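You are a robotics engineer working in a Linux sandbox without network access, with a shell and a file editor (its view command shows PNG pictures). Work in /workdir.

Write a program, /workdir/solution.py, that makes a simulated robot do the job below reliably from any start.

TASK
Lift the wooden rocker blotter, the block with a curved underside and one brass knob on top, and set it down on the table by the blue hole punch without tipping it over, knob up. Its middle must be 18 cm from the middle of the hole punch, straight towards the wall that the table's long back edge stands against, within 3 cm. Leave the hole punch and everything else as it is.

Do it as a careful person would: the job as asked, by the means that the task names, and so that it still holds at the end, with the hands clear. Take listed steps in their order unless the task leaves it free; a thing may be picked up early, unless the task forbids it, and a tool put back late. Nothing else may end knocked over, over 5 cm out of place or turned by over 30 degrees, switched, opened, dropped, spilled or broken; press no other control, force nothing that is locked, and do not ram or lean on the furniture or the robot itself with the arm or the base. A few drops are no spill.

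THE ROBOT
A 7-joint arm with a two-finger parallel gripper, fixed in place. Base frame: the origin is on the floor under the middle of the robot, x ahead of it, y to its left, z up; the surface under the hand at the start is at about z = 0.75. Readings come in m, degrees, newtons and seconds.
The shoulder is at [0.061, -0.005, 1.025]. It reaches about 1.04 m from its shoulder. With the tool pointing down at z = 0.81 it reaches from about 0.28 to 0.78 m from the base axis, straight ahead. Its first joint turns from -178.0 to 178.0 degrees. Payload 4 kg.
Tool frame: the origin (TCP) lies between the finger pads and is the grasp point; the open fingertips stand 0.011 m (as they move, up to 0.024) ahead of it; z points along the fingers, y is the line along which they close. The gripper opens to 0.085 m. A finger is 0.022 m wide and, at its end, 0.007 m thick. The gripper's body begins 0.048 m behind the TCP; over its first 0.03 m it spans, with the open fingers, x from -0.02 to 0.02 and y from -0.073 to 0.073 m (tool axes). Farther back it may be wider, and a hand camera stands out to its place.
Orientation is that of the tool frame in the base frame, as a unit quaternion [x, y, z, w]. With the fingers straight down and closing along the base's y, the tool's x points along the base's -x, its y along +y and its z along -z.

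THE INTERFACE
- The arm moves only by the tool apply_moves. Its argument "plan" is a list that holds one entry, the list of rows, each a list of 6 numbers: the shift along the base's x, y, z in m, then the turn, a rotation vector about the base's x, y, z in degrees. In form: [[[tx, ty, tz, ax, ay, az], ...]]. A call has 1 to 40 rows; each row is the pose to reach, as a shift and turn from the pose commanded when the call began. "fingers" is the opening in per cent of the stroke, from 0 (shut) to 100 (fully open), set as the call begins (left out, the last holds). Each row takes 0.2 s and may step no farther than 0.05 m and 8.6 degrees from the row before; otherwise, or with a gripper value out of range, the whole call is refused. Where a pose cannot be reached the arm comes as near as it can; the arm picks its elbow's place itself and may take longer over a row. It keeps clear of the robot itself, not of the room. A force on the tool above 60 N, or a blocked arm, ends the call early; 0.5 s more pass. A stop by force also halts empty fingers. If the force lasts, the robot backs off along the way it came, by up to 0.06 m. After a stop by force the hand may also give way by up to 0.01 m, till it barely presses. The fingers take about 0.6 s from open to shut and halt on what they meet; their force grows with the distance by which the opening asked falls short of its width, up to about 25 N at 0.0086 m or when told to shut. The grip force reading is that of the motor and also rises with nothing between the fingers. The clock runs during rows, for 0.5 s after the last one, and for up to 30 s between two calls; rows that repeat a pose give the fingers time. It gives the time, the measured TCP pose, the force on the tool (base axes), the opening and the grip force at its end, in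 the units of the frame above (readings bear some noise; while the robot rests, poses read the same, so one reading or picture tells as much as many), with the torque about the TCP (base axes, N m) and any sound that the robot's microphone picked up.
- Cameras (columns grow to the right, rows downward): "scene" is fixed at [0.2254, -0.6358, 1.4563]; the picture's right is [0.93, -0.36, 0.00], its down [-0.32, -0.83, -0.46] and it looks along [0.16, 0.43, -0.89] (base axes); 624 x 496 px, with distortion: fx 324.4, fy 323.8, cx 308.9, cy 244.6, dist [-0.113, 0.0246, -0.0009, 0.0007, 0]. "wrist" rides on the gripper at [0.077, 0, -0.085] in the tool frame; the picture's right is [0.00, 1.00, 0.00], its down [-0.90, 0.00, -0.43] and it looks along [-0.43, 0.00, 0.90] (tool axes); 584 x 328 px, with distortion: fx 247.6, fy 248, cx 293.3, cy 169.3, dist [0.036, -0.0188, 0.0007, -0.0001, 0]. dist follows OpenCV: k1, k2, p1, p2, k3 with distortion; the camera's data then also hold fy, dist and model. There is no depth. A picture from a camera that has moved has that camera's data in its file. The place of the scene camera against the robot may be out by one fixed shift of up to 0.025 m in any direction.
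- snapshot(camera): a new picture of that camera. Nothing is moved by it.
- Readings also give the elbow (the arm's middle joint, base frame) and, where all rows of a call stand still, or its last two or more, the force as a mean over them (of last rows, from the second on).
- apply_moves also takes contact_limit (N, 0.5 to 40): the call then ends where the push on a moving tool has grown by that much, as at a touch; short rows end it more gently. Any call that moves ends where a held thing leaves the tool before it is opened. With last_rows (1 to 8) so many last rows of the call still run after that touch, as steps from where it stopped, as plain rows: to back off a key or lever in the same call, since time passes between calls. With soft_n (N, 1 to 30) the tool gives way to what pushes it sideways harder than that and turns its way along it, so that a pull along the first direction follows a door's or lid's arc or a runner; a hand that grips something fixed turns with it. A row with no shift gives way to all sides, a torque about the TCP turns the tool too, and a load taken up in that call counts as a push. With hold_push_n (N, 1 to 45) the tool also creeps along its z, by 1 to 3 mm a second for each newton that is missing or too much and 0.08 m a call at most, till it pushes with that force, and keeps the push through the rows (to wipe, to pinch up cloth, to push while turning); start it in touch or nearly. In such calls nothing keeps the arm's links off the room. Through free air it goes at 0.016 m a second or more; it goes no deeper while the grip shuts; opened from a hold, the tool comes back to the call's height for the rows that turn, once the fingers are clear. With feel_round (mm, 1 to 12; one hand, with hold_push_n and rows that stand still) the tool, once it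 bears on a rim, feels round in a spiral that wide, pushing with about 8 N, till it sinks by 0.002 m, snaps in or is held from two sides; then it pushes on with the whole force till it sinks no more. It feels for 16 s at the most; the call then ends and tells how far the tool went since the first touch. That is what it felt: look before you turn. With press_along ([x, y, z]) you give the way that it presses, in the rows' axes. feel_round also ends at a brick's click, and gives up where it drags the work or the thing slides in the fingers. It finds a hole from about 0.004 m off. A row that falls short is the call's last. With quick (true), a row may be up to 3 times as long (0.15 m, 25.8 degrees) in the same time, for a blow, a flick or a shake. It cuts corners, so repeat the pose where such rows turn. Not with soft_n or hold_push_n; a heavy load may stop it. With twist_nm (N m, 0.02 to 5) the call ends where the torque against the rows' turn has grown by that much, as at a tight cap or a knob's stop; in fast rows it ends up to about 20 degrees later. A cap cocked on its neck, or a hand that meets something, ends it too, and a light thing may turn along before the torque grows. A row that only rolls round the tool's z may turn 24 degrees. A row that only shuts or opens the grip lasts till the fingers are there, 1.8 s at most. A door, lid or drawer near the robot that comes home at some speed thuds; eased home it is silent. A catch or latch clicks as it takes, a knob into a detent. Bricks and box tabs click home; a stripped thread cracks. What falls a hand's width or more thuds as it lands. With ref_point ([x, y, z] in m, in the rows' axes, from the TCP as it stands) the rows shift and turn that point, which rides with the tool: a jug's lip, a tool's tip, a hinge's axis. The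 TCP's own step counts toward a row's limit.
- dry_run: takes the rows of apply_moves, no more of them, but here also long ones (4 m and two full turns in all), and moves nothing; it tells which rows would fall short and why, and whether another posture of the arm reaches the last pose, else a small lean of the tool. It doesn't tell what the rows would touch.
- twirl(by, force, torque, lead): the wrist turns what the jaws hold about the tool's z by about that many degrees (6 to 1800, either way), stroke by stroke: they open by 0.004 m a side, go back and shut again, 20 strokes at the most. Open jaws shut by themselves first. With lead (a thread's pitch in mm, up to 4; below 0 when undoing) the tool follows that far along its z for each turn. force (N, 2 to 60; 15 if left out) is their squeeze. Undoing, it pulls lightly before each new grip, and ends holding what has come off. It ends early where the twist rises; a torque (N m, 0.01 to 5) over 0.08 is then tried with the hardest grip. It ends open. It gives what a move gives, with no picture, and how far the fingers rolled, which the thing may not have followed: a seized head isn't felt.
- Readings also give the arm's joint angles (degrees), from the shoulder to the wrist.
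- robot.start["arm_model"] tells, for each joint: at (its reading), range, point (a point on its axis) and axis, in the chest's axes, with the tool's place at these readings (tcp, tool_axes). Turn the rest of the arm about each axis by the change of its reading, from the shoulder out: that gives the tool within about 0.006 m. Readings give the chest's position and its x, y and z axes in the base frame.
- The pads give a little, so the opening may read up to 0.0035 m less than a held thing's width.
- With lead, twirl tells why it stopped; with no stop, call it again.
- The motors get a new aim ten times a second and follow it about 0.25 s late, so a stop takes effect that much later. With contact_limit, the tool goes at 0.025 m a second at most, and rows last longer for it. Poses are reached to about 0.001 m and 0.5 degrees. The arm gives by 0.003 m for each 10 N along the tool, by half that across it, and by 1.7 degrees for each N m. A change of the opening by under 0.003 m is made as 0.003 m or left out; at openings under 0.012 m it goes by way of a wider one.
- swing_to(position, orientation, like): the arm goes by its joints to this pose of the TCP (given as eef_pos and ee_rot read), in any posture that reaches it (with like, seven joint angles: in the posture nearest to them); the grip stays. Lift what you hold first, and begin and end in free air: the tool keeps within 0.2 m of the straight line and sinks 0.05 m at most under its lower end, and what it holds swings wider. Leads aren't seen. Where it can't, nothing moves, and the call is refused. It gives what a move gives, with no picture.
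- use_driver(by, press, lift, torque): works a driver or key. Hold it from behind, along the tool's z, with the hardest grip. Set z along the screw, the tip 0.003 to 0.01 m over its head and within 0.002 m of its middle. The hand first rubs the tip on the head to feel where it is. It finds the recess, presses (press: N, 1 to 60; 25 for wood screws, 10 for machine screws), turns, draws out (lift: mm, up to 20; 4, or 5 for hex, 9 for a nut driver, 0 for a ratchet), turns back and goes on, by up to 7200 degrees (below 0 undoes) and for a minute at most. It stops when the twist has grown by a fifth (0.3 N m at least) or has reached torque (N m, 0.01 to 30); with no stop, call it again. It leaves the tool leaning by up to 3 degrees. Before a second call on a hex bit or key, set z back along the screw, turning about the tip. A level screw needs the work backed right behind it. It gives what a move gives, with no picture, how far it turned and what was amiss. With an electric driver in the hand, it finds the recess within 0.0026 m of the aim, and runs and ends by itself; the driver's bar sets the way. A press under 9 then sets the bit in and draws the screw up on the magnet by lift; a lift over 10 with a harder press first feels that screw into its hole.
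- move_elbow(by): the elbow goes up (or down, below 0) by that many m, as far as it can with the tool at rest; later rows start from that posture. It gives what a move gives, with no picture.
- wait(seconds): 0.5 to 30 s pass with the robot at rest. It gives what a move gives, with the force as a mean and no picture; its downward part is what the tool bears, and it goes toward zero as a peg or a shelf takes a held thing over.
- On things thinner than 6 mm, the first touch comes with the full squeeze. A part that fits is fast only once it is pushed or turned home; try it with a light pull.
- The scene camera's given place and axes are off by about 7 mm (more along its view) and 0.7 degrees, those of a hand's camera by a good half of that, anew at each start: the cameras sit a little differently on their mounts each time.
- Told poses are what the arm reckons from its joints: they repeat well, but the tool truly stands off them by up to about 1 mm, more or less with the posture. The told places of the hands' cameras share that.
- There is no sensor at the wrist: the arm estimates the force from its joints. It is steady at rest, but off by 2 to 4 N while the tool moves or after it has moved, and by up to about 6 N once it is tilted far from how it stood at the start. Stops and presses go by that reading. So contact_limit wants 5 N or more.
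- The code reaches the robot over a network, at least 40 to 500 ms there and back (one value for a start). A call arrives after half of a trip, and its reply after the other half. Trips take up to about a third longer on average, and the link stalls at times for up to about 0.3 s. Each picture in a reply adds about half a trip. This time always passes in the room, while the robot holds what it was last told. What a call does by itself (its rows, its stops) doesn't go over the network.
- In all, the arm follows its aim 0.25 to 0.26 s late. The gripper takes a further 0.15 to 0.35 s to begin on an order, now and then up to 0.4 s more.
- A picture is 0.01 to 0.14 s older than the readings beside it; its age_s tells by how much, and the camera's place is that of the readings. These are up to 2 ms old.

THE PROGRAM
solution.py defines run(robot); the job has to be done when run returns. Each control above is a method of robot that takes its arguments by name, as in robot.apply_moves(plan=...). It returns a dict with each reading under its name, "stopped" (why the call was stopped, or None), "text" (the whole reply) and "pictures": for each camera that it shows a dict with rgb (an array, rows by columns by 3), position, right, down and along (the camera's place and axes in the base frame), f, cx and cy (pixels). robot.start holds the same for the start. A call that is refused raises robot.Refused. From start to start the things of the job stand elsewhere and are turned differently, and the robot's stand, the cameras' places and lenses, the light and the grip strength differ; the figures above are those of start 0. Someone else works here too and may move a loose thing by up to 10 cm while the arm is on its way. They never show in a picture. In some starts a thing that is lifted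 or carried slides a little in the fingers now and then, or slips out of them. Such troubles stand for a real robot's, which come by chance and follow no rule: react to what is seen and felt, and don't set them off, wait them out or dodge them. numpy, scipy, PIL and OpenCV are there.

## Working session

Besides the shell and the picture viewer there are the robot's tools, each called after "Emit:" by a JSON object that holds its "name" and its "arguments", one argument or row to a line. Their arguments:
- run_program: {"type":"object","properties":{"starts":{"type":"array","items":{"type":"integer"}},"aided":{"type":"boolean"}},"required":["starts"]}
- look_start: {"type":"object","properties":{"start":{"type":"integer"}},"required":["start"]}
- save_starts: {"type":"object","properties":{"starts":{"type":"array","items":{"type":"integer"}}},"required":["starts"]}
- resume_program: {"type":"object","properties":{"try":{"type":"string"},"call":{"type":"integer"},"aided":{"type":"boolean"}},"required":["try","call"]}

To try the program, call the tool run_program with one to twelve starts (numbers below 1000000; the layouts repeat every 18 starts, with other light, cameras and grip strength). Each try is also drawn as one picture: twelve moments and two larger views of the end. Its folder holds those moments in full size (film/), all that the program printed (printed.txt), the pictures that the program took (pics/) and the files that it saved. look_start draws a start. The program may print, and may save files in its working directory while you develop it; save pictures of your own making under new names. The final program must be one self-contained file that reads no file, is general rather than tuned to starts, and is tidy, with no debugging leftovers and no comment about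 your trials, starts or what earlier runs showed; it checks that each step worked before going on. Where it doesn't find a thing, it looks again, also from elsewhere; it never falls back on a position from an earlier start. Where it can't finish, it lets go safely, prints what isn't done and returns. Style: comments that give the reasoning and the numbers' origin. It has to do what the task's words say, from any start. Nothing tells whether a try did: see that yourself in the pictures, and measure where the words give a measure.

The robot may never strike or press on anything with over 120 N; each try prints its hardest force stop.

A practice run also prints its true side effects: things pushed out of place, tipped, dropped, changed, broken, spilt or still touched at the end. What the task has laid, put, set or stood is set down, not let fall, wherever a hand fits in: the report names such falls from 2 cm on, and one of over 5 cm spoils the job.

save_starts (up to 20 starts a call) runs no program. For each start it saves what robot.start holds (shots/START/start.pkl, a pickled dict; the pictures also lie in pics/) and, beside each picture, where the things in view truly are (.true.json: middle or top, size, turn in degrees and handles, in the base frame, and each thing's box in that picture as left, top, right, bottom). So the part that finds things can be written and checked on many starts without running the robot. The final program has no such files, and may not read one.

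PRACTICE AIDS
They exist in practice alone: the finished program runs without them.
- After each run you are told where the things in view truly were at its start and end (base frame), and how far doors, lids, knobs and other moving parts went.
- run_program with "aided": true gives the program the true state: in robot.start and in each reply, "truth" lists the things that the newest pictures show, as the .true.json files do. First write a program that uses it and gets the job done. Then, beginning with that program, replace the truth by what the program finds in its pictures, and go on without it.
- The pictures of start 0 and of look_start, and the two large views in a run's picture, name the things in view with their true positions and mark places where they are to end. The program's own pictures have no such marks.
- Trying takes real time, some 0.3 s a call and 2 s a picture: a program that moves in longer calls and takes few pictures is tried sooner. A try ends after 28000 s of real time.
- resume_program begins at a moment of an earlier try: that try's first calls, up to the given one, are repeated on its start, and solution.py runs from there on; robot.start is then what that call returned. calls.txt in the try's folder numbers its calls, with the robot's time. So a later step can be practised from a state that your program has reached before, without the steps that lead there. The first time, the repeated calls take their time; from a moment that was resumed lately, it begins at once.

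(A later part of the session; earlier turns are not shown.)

View /workdir/runs/006_start26/film.png

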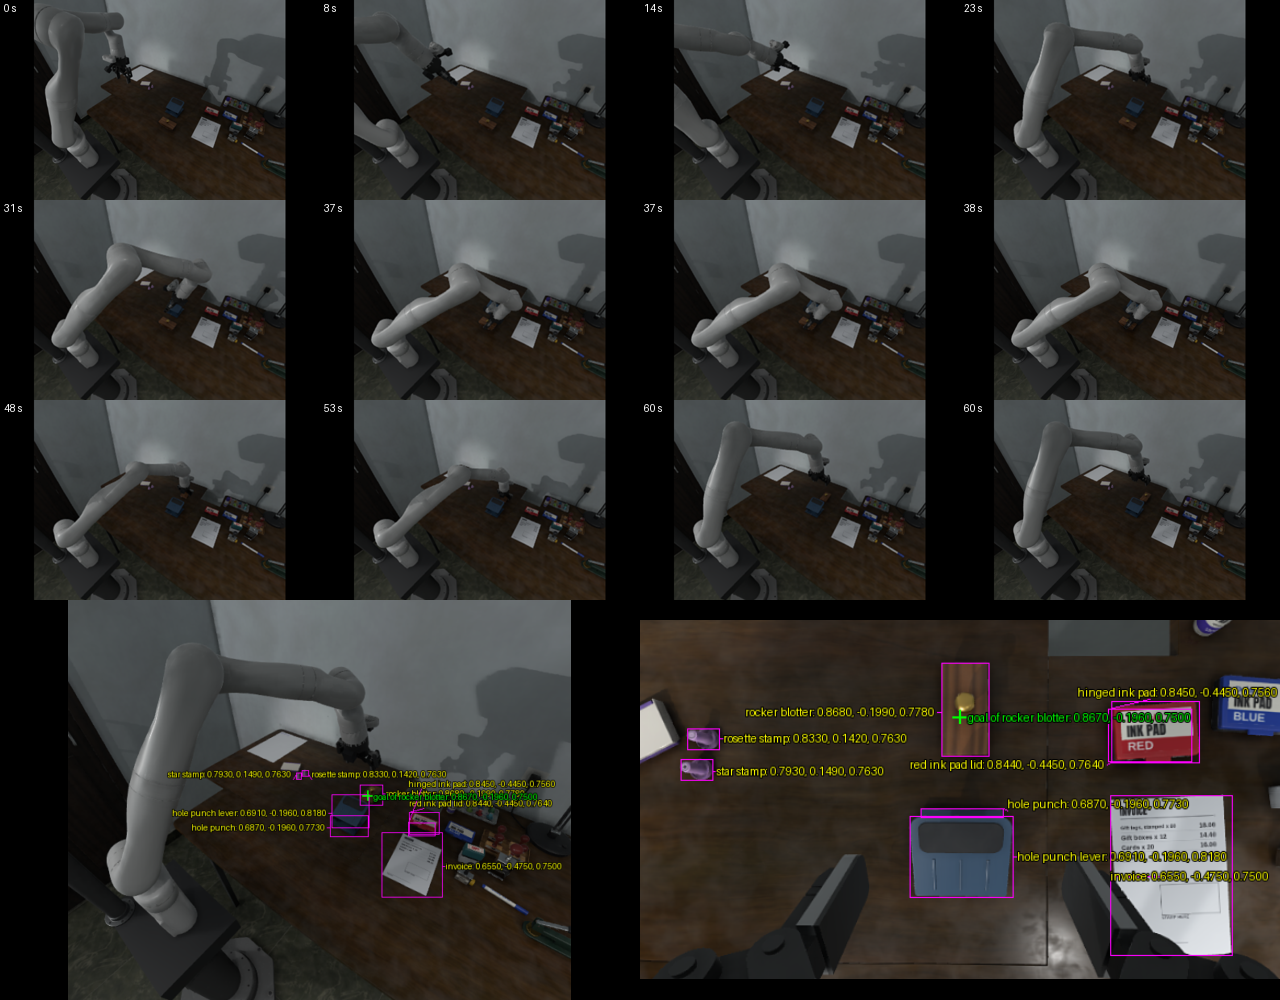

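Emit:
{"name": "run_program", "arguments": {
  "starts": [18,19,20,22,23,25,27,28,29,30]
}}

```text
start 18: the program ran to its end; ended at 143 s after 75 calls; force stops 0; side effects: none; picture: runs/007_start18/film.png
truly, at the start (base frame, m): rocker blotter middle [0.312, -0.667, 0.778], turned -90.0 degrees; table top [0.56, -0.358, 0.75], turned -90.0 degrees; hole punch lever middle [0.419, -0.276, 0.818], turned to -0.0 degrees (shut 0.0, open 32.0); hole punch middle [0.416, -0.276, 0.773], turned -90.0 degrees; invoice middle [0.605, -0.525, 0.75], its own corners [[0.496, -0.457, 0.75], [0.504, -0.604, 0.75], [0.714, -0.594, 0.75], [0.706, -0.446, 0.75]], 100% lying open
truly, at the end (base frame, m): rocker blotter middle [0.594, -0.269, 0.778], turned -104.0 degrees; table top [0.56, -0.358, 0.75], turned -90.0 degrees; hole punch lever middle [0.419, -0.276, 0.818], turned to -0.0 degrees (shut 0.0, open 32.0); hole punch middle [0.416, -0.276, 0.773], turned -90.0 degrees; invoice middle [0.605, -0.525, 0.75], its own corners [[0.496, -0.457, 0.75], [0.504, -0.604, 0.75], [0.714, -0.594, 0.75], [0.706, -0.446, 0.75]], 100% lying open
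truly, parts that move: hole punch lever turns from 0 (shut) to 32 (open) degrees: -0 at the start, -0 to -0 on the way, -0 at the end; phrase stamp wheel turns from 0 (shut) to 270 (open) degrees: 0 at the start, 0 to 0 on the way, 0 at the end; seal press die slides from 0 (shut) to 4 (open) mm: -0 at the start, -0 to -0 on the way, -0 at the end; seal press lever turns from 0 (shut) to 31 (open) degrees: -0 at the start, -0 to -0 on the way, -0 at the end; pre-inked stamp top slides from 0 (shut) to 8 (open) mm: -0 at the start, -0 to -0 on the way, -0 at the end; numbering machine knob slides from 0 (shut) to 15 (open) mm: -0 at the start, -0 to -0 on the way, -0 at the end; red ink pad lid turns from 0 (shut) to 125 (open) degrees: -0 at the start, -0 to -0 on the way, -0 at the end; blue ink pad lid turns from 0 (shut) to 125 (open) degrees: -0 at the start, -0 to -0 on the way, -0 at the end

start 19: the program ran to its end; ended at 49 s after 27 calls; force stops 0; side effects: none; picture: runs/007_start19/film.png
truly, at the start (base frame, m): rocker blotter middle [0.38, -0.497, 0.778], turned -90.0 degrees; table top [0.66, -0.358, 0.75], turned -90.0 degrees; hole punch lever middle [0.473, -0.091, 0.818], turned to -0.0 degrees (shut 0.0, open 32.0); hole punch middle [0.469, -0.091, 0.773], turned -90.0 degrees
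truly, at the end (base frame, m): rocker blotter middle [0.649, -0.088, 0.778], turned -88.0 degrees; table top [0.66, -0.358, 0.75], turned -90.0 degrees; hole punch lever middle [0.473, -0.091, 0.818], turned to -0.0 degrees (shut 0.0, open 32.0); hole punch middle [0.469, -0.091, 0.773], turned -90.0 degrees
truly, parts that move: hole punch lever turns from 0 (shut) to 32 (open) degrees: -0 at the start, -0 to -0 on the way, -0 at the end; phrase stamp wheel turns from 0 (shut) to 270 (open) degrees: 0 at the start, 0 to 0 on the way, 0 at the end

start 20: the program ran to its end; ended at 51 s after 27 calls; force stops 0; side effects: none; picture: runs/007_start20/film.png
truly, at the start (base frame, m): rocker blotter middle [0.402, -0.392, 0.778], turned -90.0 degrees; table top [0.66, -0.408, 0.75], turned -90.0 degrees; hole punch lever middle [0.529, -0.208, 0.818], turned to -0.0 degrees (shut 0.0, open 32.0); hole punch middle [0.526, -0.208, 0.773], turned -90.0 degrees
truly, at the end (base frame, m): rocker blotter middle [0.711, -0.204, 0.778], turned -89.0 degrees; table top [0.66, -0.408, 0.75], turned -90.0 degrees; hole punch lever middle [0.529, -0.208, 0.818], turned to -0.0 degrees (shut 0.0, open 32.0); hole punch middle [0.526, -0.208, 0.773], turned -90.0 degrees
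truly, parts that move: hole punch lever turns from 0 (shut) to 32 (open) degrees: -0 at the start, -0 to -0 on the way, -0 at the end

start 22: the program ran to its end; ended at 88 s after 44 calls; force stops 0; side effects: none; picture: runs/007_start22/film.png
truly, at the start (base frame, m): rocker blotter middle [0.417, -0.489, 0.778], turned -90.0 degrees; table top [0.61, -0.308, 0.75], turned -90.0 degrees; hole punch lever middle [0.489, -0.153, 0.818], turned to -0.0 degrees (shut 0.0, open 32.0); hole punch middle [0.486, -0.153, 0.773], turned -90.0 degrees
truly, at the end (base frame, m): rocker blotter middle [0.664, -0.157, 0.778], turned -79.0 degrees; table top [0.61, -0.308, 0.75], turned -90.0 degrees; hole punch lever middle [0.489, -0.153, 0.818], turned to -0.0 degrees (shut 0.0, open 32.0); hole punch middle [0.486, -0.153, 0.773], turned -90.0 degrees; invoice middle [0.655, -0.475, 0.75], its own corners [[0.546, -0.407, 0.75], [0.554, -0.555, 0.75], [0.764, -0.544, 0.75], [0.756, -0.396, 0.75]], 100% lying open
truly, parts that move: hole punch lever turns from 0 (shut) to 32 (open) degrees: -0 at the start, -0 to -0 on the way, -0 at the end; phrase stamp wheel turns from 0 (shut) to 270 (open) degrees: 0 at the start, 0 to 0 on the way, 0 at the end; pre-inked stamp top slides from 0 (shut) to 8 (open) mm: -0 at the start, -0 to -0 on the way, -0 at the end; red ink pad lid turns from 0 (shut) to 125 (open) degrees: -0 at the start, -0 to -0 on the way, -0 at the end

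start 23: the program ran to its end; ended at 57 s after 27 calls; force stops 0; side effects: none; picture: runs/007_start23/film.png
truly, at the start (base frame, m): rocker blotter middle [0.36, -0.282, 0.778], turned -90.0 degrees; table top [0.61, -0.308, 0.75], turned -90.0 degrees; hole punch lever middle [0.584, 0.041, 0.818], turned to -0.0 degrees (shut 0.0, open 32.0); hole punch middle [0.58, 0.041, 0.773], turned -90.0 degrees
truly, at the end (base frame, m): rocker blotter middle [0.76, 0.038, 0.778], turned -75.0 degrees; table top [0.61, -0.308, 0.75], turned -90.0 degrees; hole punch lever middle [0.584, 0.041, 0.818], turned to -0.0 degrees (shut 0.0, open 32.0); hole punch middle [0.58, 0.041, 0.773], turned -90.0 degrees; star stamp middle [0.793, 0.149, 0.763], turned -70.0 degrees; rosette stamp middle [0.833, 0.141, 0.763], turned -125.0 degrees; stamp pad lid middle [0.835, 0.233, 0.758], turned -64.0 degrees; stamp pad middle [0.836, 0.234, 0.757], turned -64.0 degrees
truly, parts that move: hole punch lever turns from 0 (shut) to 32 (open) degrees: -0 at the start, -0 to -0 on the way, -0 at the end

start 25: the program ran to its end; ended at 109 s after 59 calls; force stops 0; side effects: none; picture: runs/007_start25/film.png
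truly, at the start (base frame, m): rocker blotter middle [0.289, -0.554, 0.778], turned -90.0 degrees; table top [0.61, -0.408, 0.75], turned -90.0 degrees
truly, at the end (base frame, m): rocker blotter middle [0.628, -0.103, 0.778], turned -83.0 degrees; table top [0.61, -0.408, 0.75], turned -90.0 degrees; hole punch lever middle [0.452, -0.103, 0.818], turned to -0.0 degrees (shut 0.0, open 32.0); hole punch middle [0.448, -0.103, 0.773], turned -90.0 degrees; star stamp middle [0.793, 0.049, 0.763], turned -70.0 degrees
truly, parts that move: hole punch lever turns from 0 (shut) to 32 (open) degrees: -0 at the start, -0 to -0 on the way, -0 at the end; phrase stamp wheel turns from 0 (shut) to 270 (open) degrees: 0 at the start, 0 to 0 on the way, 0 at the end

start 27: the program ran to its end; ended at 142 s after 72 calls; force stops 0; side effects: none; picture: runs/007_start27/film.png
truly, at the start (base frame, m): rocker blotter middle [0.428, -0.609, 0.778], turned -90.0 degrees; hole punch pins middle [0.506, -0.317, 0.778], slid to -0.0 (shut 0.0, open 0.006)
truly, at the end (base frame, m): rocker blotter middle [0.715, -0.307, 0.778], turned -90.0 degrees; hole punch lever middle [0.538, -0.317, 0.818], turned to -0.0 degrees (shut 0.0, open 32.0); hole punch middle [0.534, -0.317, 0.773], turned -90.0 degrees; invoice middle [0.622, -0.513, 0.75], its own corners [[0.515, -0.442, 0.75], [0.519, -0.59, 0.75], [0.729, -0.584, 0.75], [0.725, -0.436, 0.75]], 100% lying open; red ink pad lid middle [0.794, -0.495, 0.764], turned to -0.0 degrees (shut 0.0, open 125.0); hinged ink pad middle [0.795, -0.495, 0.756], turned -86.0 degrees; phrase stamp middle [0.63, -0.685, 0.794], turned -95.0 degrees
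truly, parts that move: hole punch pins slides from 0 (shut) to 6 (open) mm: -0 at the start, -0 to -0 on the way, -0 at the end; hole punch lever turns from 0 (shut) to 32 (open) degrees: -0 at the start, -0 to -0 on the way, -0 at the end; red ink pad lid turns from 0 (shut) to 125 (open) degrees: -0 at the start, -0 to -0 on the way, -0 at the end; phrase stamp wheel turns from 0 (shut) to 270 (open) degrees: 0 at the start, 0 to 0 on the way, 0 at the end; pre-inked stamp top slides from 0 (shut) to 8 (open) mm: -0 at the start, -0 to -0 on the way, -0 at the end; numbering machine knob slides from 0 (shut) to 15 (open) mm: -0 at the start, -0 to -0 on the way, -0 at the end; seal press lever turns from 0 (shut) to 31 (open) degrees: -0 at the start, -0 to -0 on the way, -0 at the end; blue ink pad lid turns from 0 (shut) to 125 (open) degrees: -0 at the start, -0 to -0 on the way, -0 at the end

start 28: the program ran to its end; ended at 55 s after 26 calls; force stops 0; side effects: none; picture: runs/007_start28/film.png
truly, at the start (base frame, m): rocker blotter middle [0.354, -0.527, 0.778], turned -90.0 degrees; table top [0.56, -0.308, 0.75], turned -90.0 degrees; hole punch lever middle [0.69, -0.167, 0.818], turned to -0.0 degrees (shut 0.0, open 32.0); hole punch middle [0.687, -0.167, 0.773], turned -90.0 degrees; invoice middle [0.605, -0.475, 0.75], its own corners [[0.496, -0.407, 0.75], [0.504, -0.554, 0.75], [0.714, -0.544, 0.75], [0.706, -0.396, 0.75]], 100% lying open; red ink pad lid middle [0.794, -0.445, 0.764], turned to -0.0 degrees (shut 0.0, open 125.0); hinged ink pad middle [0.795, -0.445, 0.756], turned -86.0 degrees
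truly, at the end (base frame, m): rocker blotter middle [0.865, -0.163, 0.778], turned 1.0 degrees; table top [0.56, -0.308, 0.75], turned -90.0 degrees; hole punch lever middle [0.69, -0.167, 0.818], turned to -0.0 degrees (shut 0.0, open 32.0); hole punch middle [0.687, -0.167, 0.773], turned -90.0 degrees; red ink pad lid middle [0.794, -0.445, 0.764], turned to -0.0 degrees (shut 0.0, open 125.0); hinged ink pad middle [0.795, -0.445, 0.756], turned -86.0 degrees; rosette stamp middle [0.783, 0.141, 0.763], turned -125.0 degrees; star stamp middle [0.743, 0.149, 0.763], turned -70.0 degrees; invoice middle [0.605, -0.475, 0.75], its own corners [[0.496, -0.407, 0.75], [0.504, -0.554, 0.75], [0.714, -0.544, 0.75], [0.706, -0.396, 0.75]], 100% lying open
truly, parts that move: hole punch lever turns from 0 (shut) to 32 (open) degrees: -0 at the start, -0 to -0 on the way, -0 at the end; red ink pad lid turns from 0 (shut) to 125 (open) degrees: -0 at the start, -0 to -0 on the way, -0 at the end; phrase stamp wheel turns from 0 (shut) to 270 (open) degrees: 0 at the start, 0 to 0 on the way, 0 at the end; pre-inked stamp top slides from 0 (shut) to 8 (open) mm: -0 at the start, -0 to -0 on the way, -0 at the end; seal press die slides from 0 (shut) to 4 (open) mm: -0 at the start, -0 to -0 on the way, -0 at the end; numbering machine knob slides from 0 (shut) to 15 (open) mm: -0 at the start, -0 to -0 on the way, -0 at the end; seal press lever turns from 0 (shut) to 31 (open) degrees: -0 at the start, -0 to -0 on the way, -0 at the end; blue ink pad lid turns from 0 (shut) to 125 (open) degrees: -0 at the start, -0 to -0 on the way, -0 at the end

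start 29: the program ran to its end; ended at 57 s after 26 calls; force stops 0; side effects: none; picture: runs/007_start29/film.png
truly, at the start (base frame, m): rocker blotter middle [0.565, -0.444, 0.778], turned -90.0 degrees; table top [0.66, -0.358, 0.75], turned -90.0 degrees; hole punch lever middle [0.594, -0.288, 0.818], turned to -0.0 degrees (shut 0.0, open 32.0); hole punch middle [0.591, -0.288, 0.773], turned -90.0 degrees
truly, at the end (base frame, m): rocker blotter middle [0.771, -0.29, 0.778], turned -45.0 degrees; table top [0.66, -0.358, 0.75], turned -90.0 degrees; hole punch lever middle [0.594, -0.288, 0.818], turned to -0.0 degrees (shut 0.0, open 32.0); hole punch middle [0.591, -0.288, 0.773], turned -90.0 degrees; invoice middle [0.705, -0.525, 0.75], its own corners [[0.596, -0.457, 0.75], [0.604, -0.605, 0.75], [0.814, -0.594, 0.75], [0.806, -0.446, 0.75]], 100% lying open; red ink pad lid middle [0.894, -0.495, 0.764], turned to -0.0 degrees (shut 0.0, open 125.0); hinged ink pad middle [0.895, -0.495, 0.756], turned -86.0 degrees
truly, parts that move: hole punch lever turns from 0 (shut) to 32 (open) degrees: -0 at the start, -0 to -0 on the way, -0 at the end; red ink pad lid turns from 0 (shut) to 125 (open) degrees: -0 at the start, -0 to -0 on the way, -0 at the end; phrase stamp wheel turns from 0 (shut) to 270 (open) degrees: 0 at the start, 0 to 0 on the way, 0 at the end; pre-inked stamp top slides from 0 (shut) to 8 (open) mm: -0 at the start, -0 to -0 on the way, -0 at the end; numbering machine knob slides from 0 (shut) to 15 (open) mm: -0 at the start, -0 to -0 on the way, -0 at the end; blue ink pad lid turns from 0 (shut) to 125 (open) degrees: -0 at the start, -0 to -0 on the way, -0 at the end

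start 30: the program ran to its end; ended at 63 s after 31 calls; force stops 0; side effects: none; picture: runs/007_start30/film.png
truly, at the start (base frame, m): rocker blotter middle [0.382, -0.477, 0.778], turned -90.0 degrees; table top [0.66, -0.358, 0.75], turned -90.0 degrees; hole punch lever middle [0.667, -0.076, 0.818], turned to -0.0 degrees (shut 0.0, open 32.0); hole punch middle [0.663, -0.076, 0.773], turned -90.0 degrees; invoice middle [0.705, -0.525, 0.75], its own corners [[0.596, -0.457, 0.75], [0.604, -0.604, 0.75], [0.814, -0.593, 0.75], [0.806, -0.446, 0.75]], 100% lying open
truly, at the end (base frame, m): rocker blotter middle [0.844, -0.08, 0.778], turned -13.0 degrees; table top [0.66, -0.358, 0.75], turned -90.0 degrees; hole punch lever middle [0.667, -0.076, 0.818], turned to -0.0 degrees (shut 0.0, open 32.0); hole punch middle [0.663, -0.076, 0.773], turned -90.0 degrees; star stamp middle [0.843, 0.099, 0.763], turned -70.0 degrees; rosette stamp middle [0.883, 0.092, 0.763], turned -125.0 degrees; stamp pad lid middle [0.885, 0.183, 0.758], turned -64.0 degrees; stamp pad middle [0.886, 0.184, 0.757], turned -64.0 degrees
truly, parts that move: hole punch lever turns from 0 (shut) to 32 (open) degrees: -0 at the start, -0 to -0 on the way, -0 at the end; phrase stamp wheel turns from 0 (shut) to 270 (open) degrees: 0 at the start, 0 to 0 on the way, 0 at the end; pre-inked stamp top slides from 0 (shut) to 8 (open) mm: -0 at the start, -0 to -0 on the way, -0 at the end; red ink pad lid turns from 0 (shut) to 125 (open) degrees: -0 at the start, -0 to -0 on the way, -0 at the end
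```

```bash
cd /workdir; ls; ls dev runs; cat dev/build.sh; wc -l dev/*.py
```

```text
dev
pics
runs
shots
solution.py
start0
dev:
a.py
aided1.py
b.py
build.sh
c.py
clean.py
d.py
data.pkl
g.png
head.py
m0.png
m1.png
m2.png
mont.py
o.png
obs.py
plan.py
res.pkl
rv.py
to.py
tp.py
tr.py
tv.py
util.py
vision.py
w0.png
w1.png
wrap.py

runs:
002_start6
003_start10
004_start8
005_start0
005_start1
005_start11
005_start12
005_start13
005_start2
005_start3
005_start4
005_start5
005_start6
005_start7
005_start9
006_start21
006_start24
006_start26
007_start18
007_start19
007_start20
007_start22
007_start23
007_start25
007_start27
007_start28
007_start29
007_start30
cd /workdir/dev; cat head.py vision.py obs.py plan.py | grep -v "DEBUG.append" > clean.py
if [ "$1" = clean ]; then cp clean.py ../solution.py; else cat clean.py wrap.py $2 > ../solution.py; fi
   16 dev/a.py
   78 dev/aided1.py
    7 dev/b.py
   41 dev/c.py
  750 dev/clean.py
   23 dev/d.py
   63 dev/head.py
   11 dev/mont.py
   51 dev/obs.py
  461 dev/plan.py
   23 dev/rv.py
   11 dev/to.py
   11 dev/tp.py
   12 dev/tr.py
   26 dev/tv.py
   19 dev/util.py
  177 dev/vision.py
   28 dev/wrap.py
 1808 total
```

```bash
cd /workdir/dev; cat head.py plan.py
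```

```text
"""Set the rocker blotter down 18 cm behind the hole punch, towards the wall.

The hand camera finds both things by their outlines, and the wall's direction
by the table's long edge. The blotter is taken by its flat sides, carried low
round the punch and set down by touch. The result is then measured from above,
and the round is repeated if the blotter slipped or lies off its place.

Lengths are in m and angles in degrees. A "pose" is (x, y, yaw) on the table.
"""
from collections import namedtuple
from itertools import chain, product

import cv2
import numpy as np
from scipy import ndimage
from scipy.spatial.transform import Rotation

UP = np.array([0.0, 0.0, 1.0])
TABLE = 0.75            # height of the table top, from the robot's description
DISTANCE = 0.18         # the task's measure, from middle to middle
TOLERANCE = 0.03        # the task's tolerance
WELL_PLACED = 0.015     # half of it; the other half is left for camera errors

# The two things, as measured on close pictures; heights are above the table.
# The blotter's x runs along its length. The punch's x runs from the hinge to
# the raised end of its lever, which carries a dark pad.
HALF_LENGTH, HALF_WIDTH, BLOCK_TOP = 0.058, 0.029, 0.026
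KNOB_HEIGHT, KNOB_RADIUS = 0.048, 0.011
PUNCH_HALF = 0.056
LEVER = (-0.047, 0.050, 0.0545)     # from x, to x, half width
LEVER_PAD = (0.009, 0.043, 0.045)


def lever_height(x):
    """The lever's top slopes from 0.046 at the hinge to 0.088 at its end."""
    return 0.0665 + 0.425 * x


def direction(angle):
    return np.array([np.cos(np.radians(angle)), np.sin(np.radians(angle))])


def bearing(vector):
    return np.degrees(np.arctan2(vector[1], vector[0]))


def wrap(angle, period=360.0):
    return (angle + period / 2) % period - period / 2


def on_table(points, poses):
    """A thing's own points (n, 3) in the base frame, for each of poses (..., 3)."""
    poses = np.asarray(poses, float)[..., None, :]
    cos, sin = direction(poses[..., 2])
    x, y, z = np.asarray(points, float).T
    return np.stack(np.broadcast_arrays(poses[..., 0] + cos * x - sin * y,
                                        poses[..., 1] + sin * x + cos * y, TABLE + z), -1)


def grid(*axes):
    return np.stack(np.meshgrid(*axes, indexing="ij"), -1)


# -------------------------------------------------------------- planning

# A station is the TCP's place with the hand's heading and lean. The fingers
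# point down and, by the lean, towards the heading; they close across it, and
# the camera is on the side ahead, where it stays high. Leaning lengthens the
# reach, and a block gripped by its sides stays level at any lean.
Station = namedtuple("Station", "position heading lean")

CAMERA_ON_TOOL = np.array([0.077, 0.0, -0.085])
LOOKS_DOWN = 25.5       # the lean at which the hand camera looks straight down
CARRY = 0.042           # clears flat things; a slip from here lands upright
HOVER = 0.065           # fingertips 0.02 above the knob
TRAVEL_Z = TABLE + 0.19  # fingertips well above the desk things
KEEP_OFF = 0.012        # least room to the punch: the camera's error, and half again


def orientation(heading, lean):
    return Rotation.from_euler("ZYX", [heading, -lean, 180], degrees=True)


def raised(station, by):
    return station._replace(position=station.position + by * UP)


def box(x0, x1, half_width, z0, z1):
    """Points about 12 mm apart on the surface of a box."""
    points = grid(*(np.linspace(a, b, int((b - a) / 0.012) + 2)
                    for a, b in ((x0, x1), (-half_width, half_width), (z0, z1))))
    inner = np.zeros(points.shape[:3], bool)
    inner[1:-1, 1:-1, 1:-1] = True
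    return points[~inner]


# The open hand in the tool frame, from its description and from side views.
HAND_BODY = np.concatenate([box(-0.02, 0.02, 0.063, -0.035, -0.015),     # finger links
                            box(-0.02, 0.02, 0.073, -0.08, -0.035),
                            box(-0.057, 0.045, 0.045, -0.2, -0.075),     # housing and wrist
                            box(0.045, 0.105, 0.045, -0.175, -0.065)])   # cameras
BLOTTER_BODY = box(-HALF_LENGTH, HALF_LENGTH, HALF_WIDTH, 0.0, BLOCK_TOP)

# width: what the fingers close on. fingers: the opening (per cent) to come with.
# tips: how far the fingertips stand ahead of the TCP at that width.
# lowest, middle: heights of the tips and of the patch that the pads press on.
Hold = namedtuple("Hold", "width fingers tips lowest middle")
BY_SIDES = Hold(2 * HALF_WIDTH, 100, 0.020, 0.004, 0.015)
BY_KNOB = Hold(2 * KNOB_RADIUS, 55, 0.023, BLOCK_TOP + 0.005, KNOB_HEIGHT)
Plan = namedtuple("Plan", "cost hold path")


def grip_station(hold, place, heading, lean):
    """Where the hand is when it holds a blotter that rests at the place."""
    cos, sin = direction(lean)
    height = hold.lowest + hold.tips * cos + 0.011 * sin        # half a finger's width
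    back = (height - hold.middle) * sin / cos
    return Station(np.append(place[:2] - back * direction(heading), TABLE + height), heading, lean)


def room_to_punch(points, punch):
    """The least distance from the points to the punch, a block with a sloping top."""
    offset = points[..., :2] - punch[:2]
    x, y = offset @ direction(punch[2]), offset @ direction(punch[2] + 90)
    top = TABLE + lever_height(np.clip(x, -PUNCH_HALF, PUNCH_HALF))
    gaps = np.maximum([abs(x) - PUNCH_HALF, abs(y) - PUNCH_HALF, 0.92 * (points[..., 2] - top)], 0)
    return np.sqrt((gaps ** 2).sum(0).min())


def room_to_clutter(points, clutter):
    """The distance from the clutter for each point; a camera without depth has to take it all as 0.09 high."""
    cells = np.clip(np.round((points[..., :2] - MAP_XY[0, 0]) / MAP_STEP).astype(int),
                    0, np.array(clutter.shape) - 1)
    return np.hypot(clutter[cells[..., 0], cells[..., 1]], np.maximum(points[..., 2] - TABLE - 0.09, 0))


def routes(start, end, punch):
    """Ways from start to end, as points 3 cm apart: straight, and round the punch either side."""
    def tangent(place, sense):
        offset = place - punch[:2]
        return bearing(offset) + sense * np.degrees(np.arccos(min(1, DISTANCE / np.linalg.norm(offset))))

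    ways = [[start, end]]
    for sense in (1, -1):
        first = tangent(start, sense)
        sweep = sense * (tangent(end, -sense) - first) % 360
        if sweep < 270:
            ways.append([start, *(punch[:2] + DISTANCE * direction(first + sense * angle)
                                  for angle in np.linspace(0, sweep, 20)), end])
    for way in map(np.array, ways):
        along = np.append(0, np.cumsum(np.linalg.norm(np.diff(way, axis=0), axis=1)))
        at = np.linspace(0, along[-1], int(along[-1] / 0.03) + 2)
        yield along[-1], np.stack([np.interp(at, along, way[:, k]) for k in range(2)], -1)


def assess(hold, places, first, last, lean, blotter, punch, clutter, arm):
    """The hand's path for carrying along the places, and a cost for its tight spots.

    None if the arm cannot follow it, or if the hand or its load would come
    too near to the punch.
    """
    headings = np.linspace(first, last, len(places))
    path = [grip_station(hold, place, heading, lean) for place, heading in zip(places, headings)]
    stations = [raised(s, by) for s in (path[0], path[-1]) for by in (0, HOVER)]
    stations += [raised(s, CARRY) for s in path]
    if not all(arm.reaches(s) for s in stations):
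        return None
    fingers = box(-0.011, 0.011, 0.085 * hold.fingers / 200 + 0.009, -0.015, hold.tips)
    shape = orientation(0, lean).apply(np.concatenate([fingers, HAND_BODY]))
    hand = on_table(shape, [[*s.position[:2], s.heading] for s in stations])
    hand[..., 2] += np.array([s.position[2] - TABLE for s in stations])[:, None]
    load = on_table(BLOTTER_BODY, np.column_stack([places, blotter[2] + headings - first]))
    room = room_to_punch(hand, punch)
    # A blotter that lies close to the punch may stay that close, but come no closer.
    if room < KEEP_OFF or room_to_punch(load, punch) < min(KEEP_OFF, 0.9 * room_to_punch(load[0], punch)):
        return None
    near_clutter = np.concatenate([room_to_clutter(part, clutter).min(1) for part in (hand, load)])
    return path, 15 * max(0.03 - room, 0) + 3 * np.maximum(0.025 - near_clutter, 0).sum()


def carrying_plans(hold, blotter, ends, punch, clutter, arm):
    """The plans that take the blotter to one of the ends, best first.

    The cost is the way's length in m, plus charges for tight spots, for turning
    the blotter and for leaning. Only the two least leans that work are tried.
    """
    outward = bearing(blotter[:2] - arm.shoulder[:2])
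    # The knob can be gripped from any side, the block only across its width.
    turns = np.arange(0, 360, 180 if hold is BY_SIDES else 30)
    firsts = outward + wrap(blotter[2] + turns - outward)
    swings = np.arange(-150, 151, 15) if len(ends) == 1 else [0]
    ways = [way for end in ends for way in routes(blotter[:2], end, punch)]
    plans, leans = [], set()
    for lean in range(10, 51, 5):
        for (length, places), first, swing in product(ways, firsts, swings):
            result = assess(hold, places, first, first + swing, lean, blotter, punch, clutter, arm)
            if result:
                path, tightness = result
                plans.append(Plan(length + tightness + 0.002 * abs(swing) + 0.006 * lean, hold, path))
                leans.add(lean)
        if len(leans) == 2:
            break
    return sorted(plans, key=lambda plan: plan.cost)


# ---------------------------------------------------------------- moving

class NotDone(Exception):
    """The job cannot be finished; the message says what is missing."""


class Arm:
    """The robot's controls in terms of stations."""

    WRIST = 0.3095          # from the TCP back to the wrist joint, by the arm's model
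    FAR, NEAR = 0.715, 0.27  # shoulder to wrist, 2 cm inside the elbow's two ends

    def __init__(self, robot):
        self.robot = robot
        self.state = robot.start
        self.shoulder = np.add(robot.start["chest position"], robot.start["arm_model"]["point"][1])

    @property
    def station(self):
        heading, pitch, _ = Rotation.from_quat(self.state["ee_rot"]).as_euler("ZYX", degrees=True)
        return Station(np.array(self.state["eef_pos"]), heading, -pitch)

    @property
    def opening(self):
        return self.state["opening"]

    def wrist(self, station):
        """The wrist joint as seen from the shoulder."""
        cos, sin = direction(station.lean)
        return station.position - self.WRIST * np.append(sin * direction(station.heading), -cos) - self.shoulder

    def reaches(self, station):
        """Whether the elbow allows the station, and the last joint (175 degrees either way) with room to spare."""
        wrist = self.wrist(station)
        return (self.NEAR < np.linalg.norm(wrist) < self.FAR
                and abs(station.heading - bearing(wrist)) < 135 and abs(station.heading) < 170)

    def drawn_in(self, station):
        """The station, moved level towards the shoulder as far as the reach demands."""
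        wrist = self.wrist(station)
        excess = np.linalg.norm(wrist[:2]) - np.sqrt(max((self.FAR + 0.005) ** 2 - wrist[2] ** 2, 0))
        return station._replace(position=station.position - max(excess, 0) * np.append(direction(bearing(wrist)), 0))

    def rows(self, stations):
        position, turn = np.array(self.state["eef_pos"]), Rotation.from_quat(self.state["ee_rot"])
        return [[[*(s.position - position), *(orientation(s.heading, s.lean) * turn.inv()).as_rotvec(degrees=True)]
                 for s in stations]]

    def can_follow(self, stations):
        try:
            return "every row is in reach" in self.robot.dry_run(plan=self.rows(stations))["text"]
        except self.robot.Refused:
            return False

    def move(self, stations, step=0.04, **options):
        """Go through the stations, at most step m a row. False if something stopped the arm."""
        fine = []
        for a, b in zip([self.station, *stations], stations):
            turn = np.hypot(b.heading - a.heading, b.lean - a.lean)
            count = int(max(np.linalg.norm(b.position - a.position) / step, turn / 7)) + 1
            fine += [Station(*(p + (q - p) * k / count for p, q in zip(a, b))) for k in range(1, count + 1)]
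        for first in range(0, len(fine), 24):       # under half a turn in each call
            part = fine[first:first + 24]
            self.state = self.robot.apply_moves(plan=self.rows(part), **options)
            if self.state["stopped"] or np.linalg.norm(self.station.position - part[-1].position) > 0.008:
                return False
        return True

    def set_fingers(self, percent):
        self.state = self.robot.apply_moves(plan=[[[0.0] * 6]], fingers=percent)

    def swing(self, station):
        """Go by the joints into the ordinary posture, elbow up and facing the station."""
        facing = bearing(station.position[:2] - self.shoulder[:2])
        for posture in ({"like": [facing, 0, 0, 90, 0, 55, station.heading - facing]}, {}):
            try:
                self.state = self.robot.swing_to(
                    position=list(station.position),
                    orientation=list(orientation(station.heading, station.lean).as_quat()), **posture)
            except self.robot.Refused:
                continue
            return np.linalg.norm(self.station.position - station.position) < 0.01
        return False

    def rise(self):
        """Straight up to the height at which the hand may travel."""
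        here = self.station
        gap = TRAVEL_Z - here.position[2]
        if gap > 0.005:
            self.move([raised(here, min(gap, 0.03)), self.drawn_in(raised(here, gap))], 0.03)

    def travel(self, station, fingers=100):
        """Take the empty hand up, across and down to the station. False if it did not get there."""
        self.rise()
        above = self.drawn_in(raised(station, max(TRAVEL_Z - station.position[2], 0)))
        if not (self.move([above], fingers=fingers) or self.swing(above)):
            return False
        return station.position[2] >= TRAVEL_Z or self.move([station], 0.03)

    def picture(self, camera="wrist"):
        return View(self.robot.snapshot(camera=camera)["pictures"][camera], camera == "wrist")


def camera_station(place, height, heading, lean=LOOKS_DOWN):
    """The station that puts the hand camera this high above the place."""
    camera = np.append(place[:2], TABLE + height)
    return Station(camera - orientation(heading, lean).apply(CAMERA_ON_TOOL), heading, lean)


# --------------------------------------------------------------- the job

class Job:
    ROUNDS = 25             # each slip costs a round, but brings the blotter nearer
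    # Wide views as (bearing, distance from the shoulder, lean), 0.52 m above the
    # table. The first three cover the table ahead and the wall; the others are
    # for a thing that those do not show.
    WIDE_VIEWS = ((-15, 0.36, 35), (-10, 0.48, 55), (-55, 0.36, 35), (-80, 0.36, 30), (-60, 0.5, 25),
                  (-35, 0.28, 25), (-25, 0.55, 30), (10, 0.5, 40), (25, 0.32, 30), (60, 0.36, 35))

    def __init__(self, robot):
        self.arm = Arm(robot)
        self.first_scene = View(robot.start["pictures"]["scene"], False)
        self.wall = self.clutter = self.punch = self.blotter = self.punch_in_scene = None

    @property
    def goal(self):
        return self.punch[:2] + DISTANCE * direction(self.wall)

    def wide_station(self, facing, distance, lean):
        return camera_station(self.arm.shoulder[:2] + distance * direction(facing), 0.52, facing, lean)

    def wide_views(self):
        for spot in self.WIDE_VIEWS:
            if self.arm.travel(self.wide_station(*spot)):
                yield self.arm.picture()

    def survey(self):
        """Find the wall's direction and the clutter, and a first pose for both things."""
        self.arm.rise()
        if not any(self.arm.swing(self.wide_station(*spot)) for spot in self.WIDE_VIEWS):
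            raise NotDone("the arm cannot bring its camera over the table")
        views, walls = [], []
        for view in self.wide_views():
            views.append(view)
            walls += find_wall(view)
            self.punch = find_punch(view) if self.punch is None else self.punch
            self.blotter = find_blotter(view) if self.blotter is None else self.blotter
            if len(views) >= 3 and walls and self.punch is not None and self.blotter is not None:
                break
        if not walls:
            raise NotDone("the table's back edge was not found")
        self.wall = max(walls)[1]
        self.clutter = map_clutter(views, [pose for pose in (self.punch, self.blotter) if pose is not None])

    def locate(self, find, last, name, heading=None):
        """A thing's pose by a close look, and that picture.

        The look goes to where the thing was last seen, then to wherever a wide
        view shows it. It is repeated from aside, since glare may hide an edge.
        """
        for guess in chain([last], map(find, self.wide_views())):
            if guess is None:
                continue
            facing = bearing(guess[:2] - self.arm.shoulder[:2]) if heading is None else heading
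            for ahead, aside in ((0.06, 0.0), (-0.04, 0.1), (-0.04, -0.1)):
                place = guess[:2] + ahead * direction(facing) + aside * direction(facing + 90)
                if self.arm.travel(self.arm.drawn_in(camera_station(place, 0.37, facing))):
                    view = self.arm.picture()
                    pose = find(view, guess)
                    if pose is not None:
                        return pose, view
        raise NotDone(f"the {name} was not found")

    def measure(self):
        """Measure both things anew. Near the goal one picture holds both, and camera errors cancel."""
        self.punch, view = self.locate(find_punch, self.punch, "hole punch", self.wall)
        blotter = find_blotter(view, self.blotter) if self.blotter is not None else None
        if blotter is None:
            blotter, _ = self.locate(find_blotter, self.blotter, "blotter, knob up,")
        self.blotter = blotter
        return np.linalg.norm(blotter[:2] - self.goal)

    def punch_has_moved(self):
        """Whether the scene camera, if it sees the punch, shows it elsewhere than before."""
        if self.punch_in_scene is None:
            at_first = find_punch(self.first_scene, self.punch)
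            self.punch_in_scene = self.punch if at_first is None else at_first
        before, now = self.punch_in_scene, find_punch(self.arm.picture("scene"), self.punch)
        if now is None:
            return False
        self.punch_in_scene = now
        return np.linalg.norm(now[:2] - before[:2]) > 0.02

    def choose_plan(self):
        """The best plan that the arm can follow, and whether it ends at the goal.

        Where no grip fits both the blotter's present place and the goal, it is
        first moved to a free spot round the punch, by its knob if need be.
        """
        spots = [self.punch[:2] + radius * direction(self.wall + angle)
                 for radius in (0.2, 0.26) for angle in range(-120, 121, 30)]
        spots = [spot for spot in spots if np.linalg.norm(spot - self.blotter[:2]) > 0.05
                 and room_to_clutter(np.append(spot, TABLE), self.clutter) > 0.08]
        for hold, ends in ((BY_SIDES, [self.goal]), (BY_SIDES, spots), (BY_KNOB, spots)):
            for plan in carrying_plans(hold, self.blotter, ends, self.punch, self.clutter, self.arm)[:8]:
                first, last = plan.path[0], plan.path[-1]
                if self.arm.can_follow([raised(first, HOVER), first,
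                                        *(raised(s, CARRY) for s in plan.path[:-1:2] + [last]), last]):
                    return plan, ends is not spots
        raise NotDone("no grip or way for the blotter is in reach and clear of the punch")

    def take_hold(self):
        """Grip the blotter. Gives the plan to carry it by and whether that ends at the goal, or None."""
        arm = self.arm
        for _ in range(4):
            plan, to_goal = self.choose_plan()
            first, expected = plan.path[0], self.blotter
            if not arm.travel(raised(first, HOVER), plan.hold.fingers):
                return None
            # It may have been moved while the arm was on its way.
            seen = find_blotter(arm.picture(), expected)
            if seen is None:
                return None
            self.blotter, turn = seen, wrap(seen[2] - expected[2], 180)
            if np.linalg.norm(seen[:2] - expected[:2]) < 0.008 and abs(turn) < 5:
                break
        else:
            return None
        grip = grip_station(plan.hold, seen, first.heading + turn, first.lean)
        # 8 N is well above the force reading's drift: it means a finger has met something.
        if not arm.move([raised(grip, HOVER - 0.01), grip], 0.005, contact_limit=8) or self.punch_has_moved():
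            return None
        arm.set_fingers(0)
        if not self.holding(plan.hold):
            arm.set_fingers(plan.hold.fingers)
            return None
        return plan._replace(path=[grip, *plan.path[1:]]), to_goal

    def holding(self, hold):
        """The opening tells: the pads give by up to 3.5 mm, and the knob is far narrower than the block."""
        return abs(self.arm.opening - hold.width) < 0.006

    def lower(self, resting):
        """Lower the load until something bears it. Gives the TCP's height over where it would rest on the table.

        The blotter may have slid down in the fingers, so the touch decides. An
        early touch is tried again, to tell it from a drift of the force reading.
        """
        arm, here = self.arm, self.arm.station
        floor = raised(here, resting - 0.012 - here.position[2])
        if here.position[2] > resting + 0.02:
            arm.move([raised(floor, 0.027)], 0.005, contact_limit=8)
        for _ in range(3):
            before = arm.station.position[2]
            if arm.opening < 0.008:
                break
            arm.move([floor], 0.002, contact_limit=6)
            if arm.station.position[2] < resting + 0.003 or arm.station.position[2] > before - 0.002:
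                break
        return arm.station.position[2] - resting

    def carry(self, hold, path):
        """Lift the blotter, carry it along the path and lower it. True if it then rests, still held, on the table."""
        arm = self.arm
        if not (arm.move([raised(path[0], CARRY)], 0.015) and self.holding(hold)
                and arm.move([raised(s, CARRY) for s in path[1:]], 0.031) and self.holding(hold)):
            return False
        height = self.lower(path[-1].position[2])
        if self.holding(hold) and not -0.008 < height < 0.025:
            # No table under it, or something else in the way: back to where it came from.
            arm.move([raised(s, CARRY) for s in reversed(path)], 0.031)
            raise NotDone("the blotter finds no free table top at its place")
        return self.holding(hold)

    def let_go(self):
        """After a slip or a stop, free the hand without dropping anything.

        The fingers shut when the blotter leaves them, and may catch its knob.
        Empty fingers rise before they open, so as not to shove it.
        """
        arm = self.arm
        arm.state = arm.robot.wait(seconds=0.5)
        if 0.008 < arm.opening < 0.08 and arm.state["gripper_force"] > 5:
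            here = arm.station
            self.lower(grip_station(BY_SIDES, here.position, here.heading, here.lean).position[2])
            arm.set_fingers(min(100, round(100 * (arm.opening + 0.025) / 0.085)))
        arm.rise()

    def do(self):
        self.survey()
        set_down = False            # a blotter that fell onto its place is set down anew
        for rounds_left in range(self.ROUNDS, -1, -1):
            error = self.measure()
            if set_down and error < (WELL_PLACED if rounds_left else TOLERANCE):
                return error
            taken = rounds_left and self.take_hold()
            if not taken:
                continue
            plan, to_goal = taken
            rests = self.carry(plan.hold, plan.path)
            self.blotter = np.append(self.arm.station.position[:2], 0)      # where to look for it
            if rests:
                self.arm.set_fingers(plan.hold.fingers)
            else:
                print("The blotter slipped or the arm was stopped; looking for it again.")
                self.let_go()
            set_down = rests and to_goal
        raise NotDone(f"the blotter was not set down at its place; it lies {100 * error:.1f} cm from it")


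def run(robot):
    job = Job(robot)
    try:
        error = job.do()
    except (NotDone, robot.Refused) as why:
        print(f"Not done: {why}.")
        job.let_go()
    else:
        print(f"Done: the blotter stands knob up, {100 * error:.1f} cm from its place as the camera measures it.")
```

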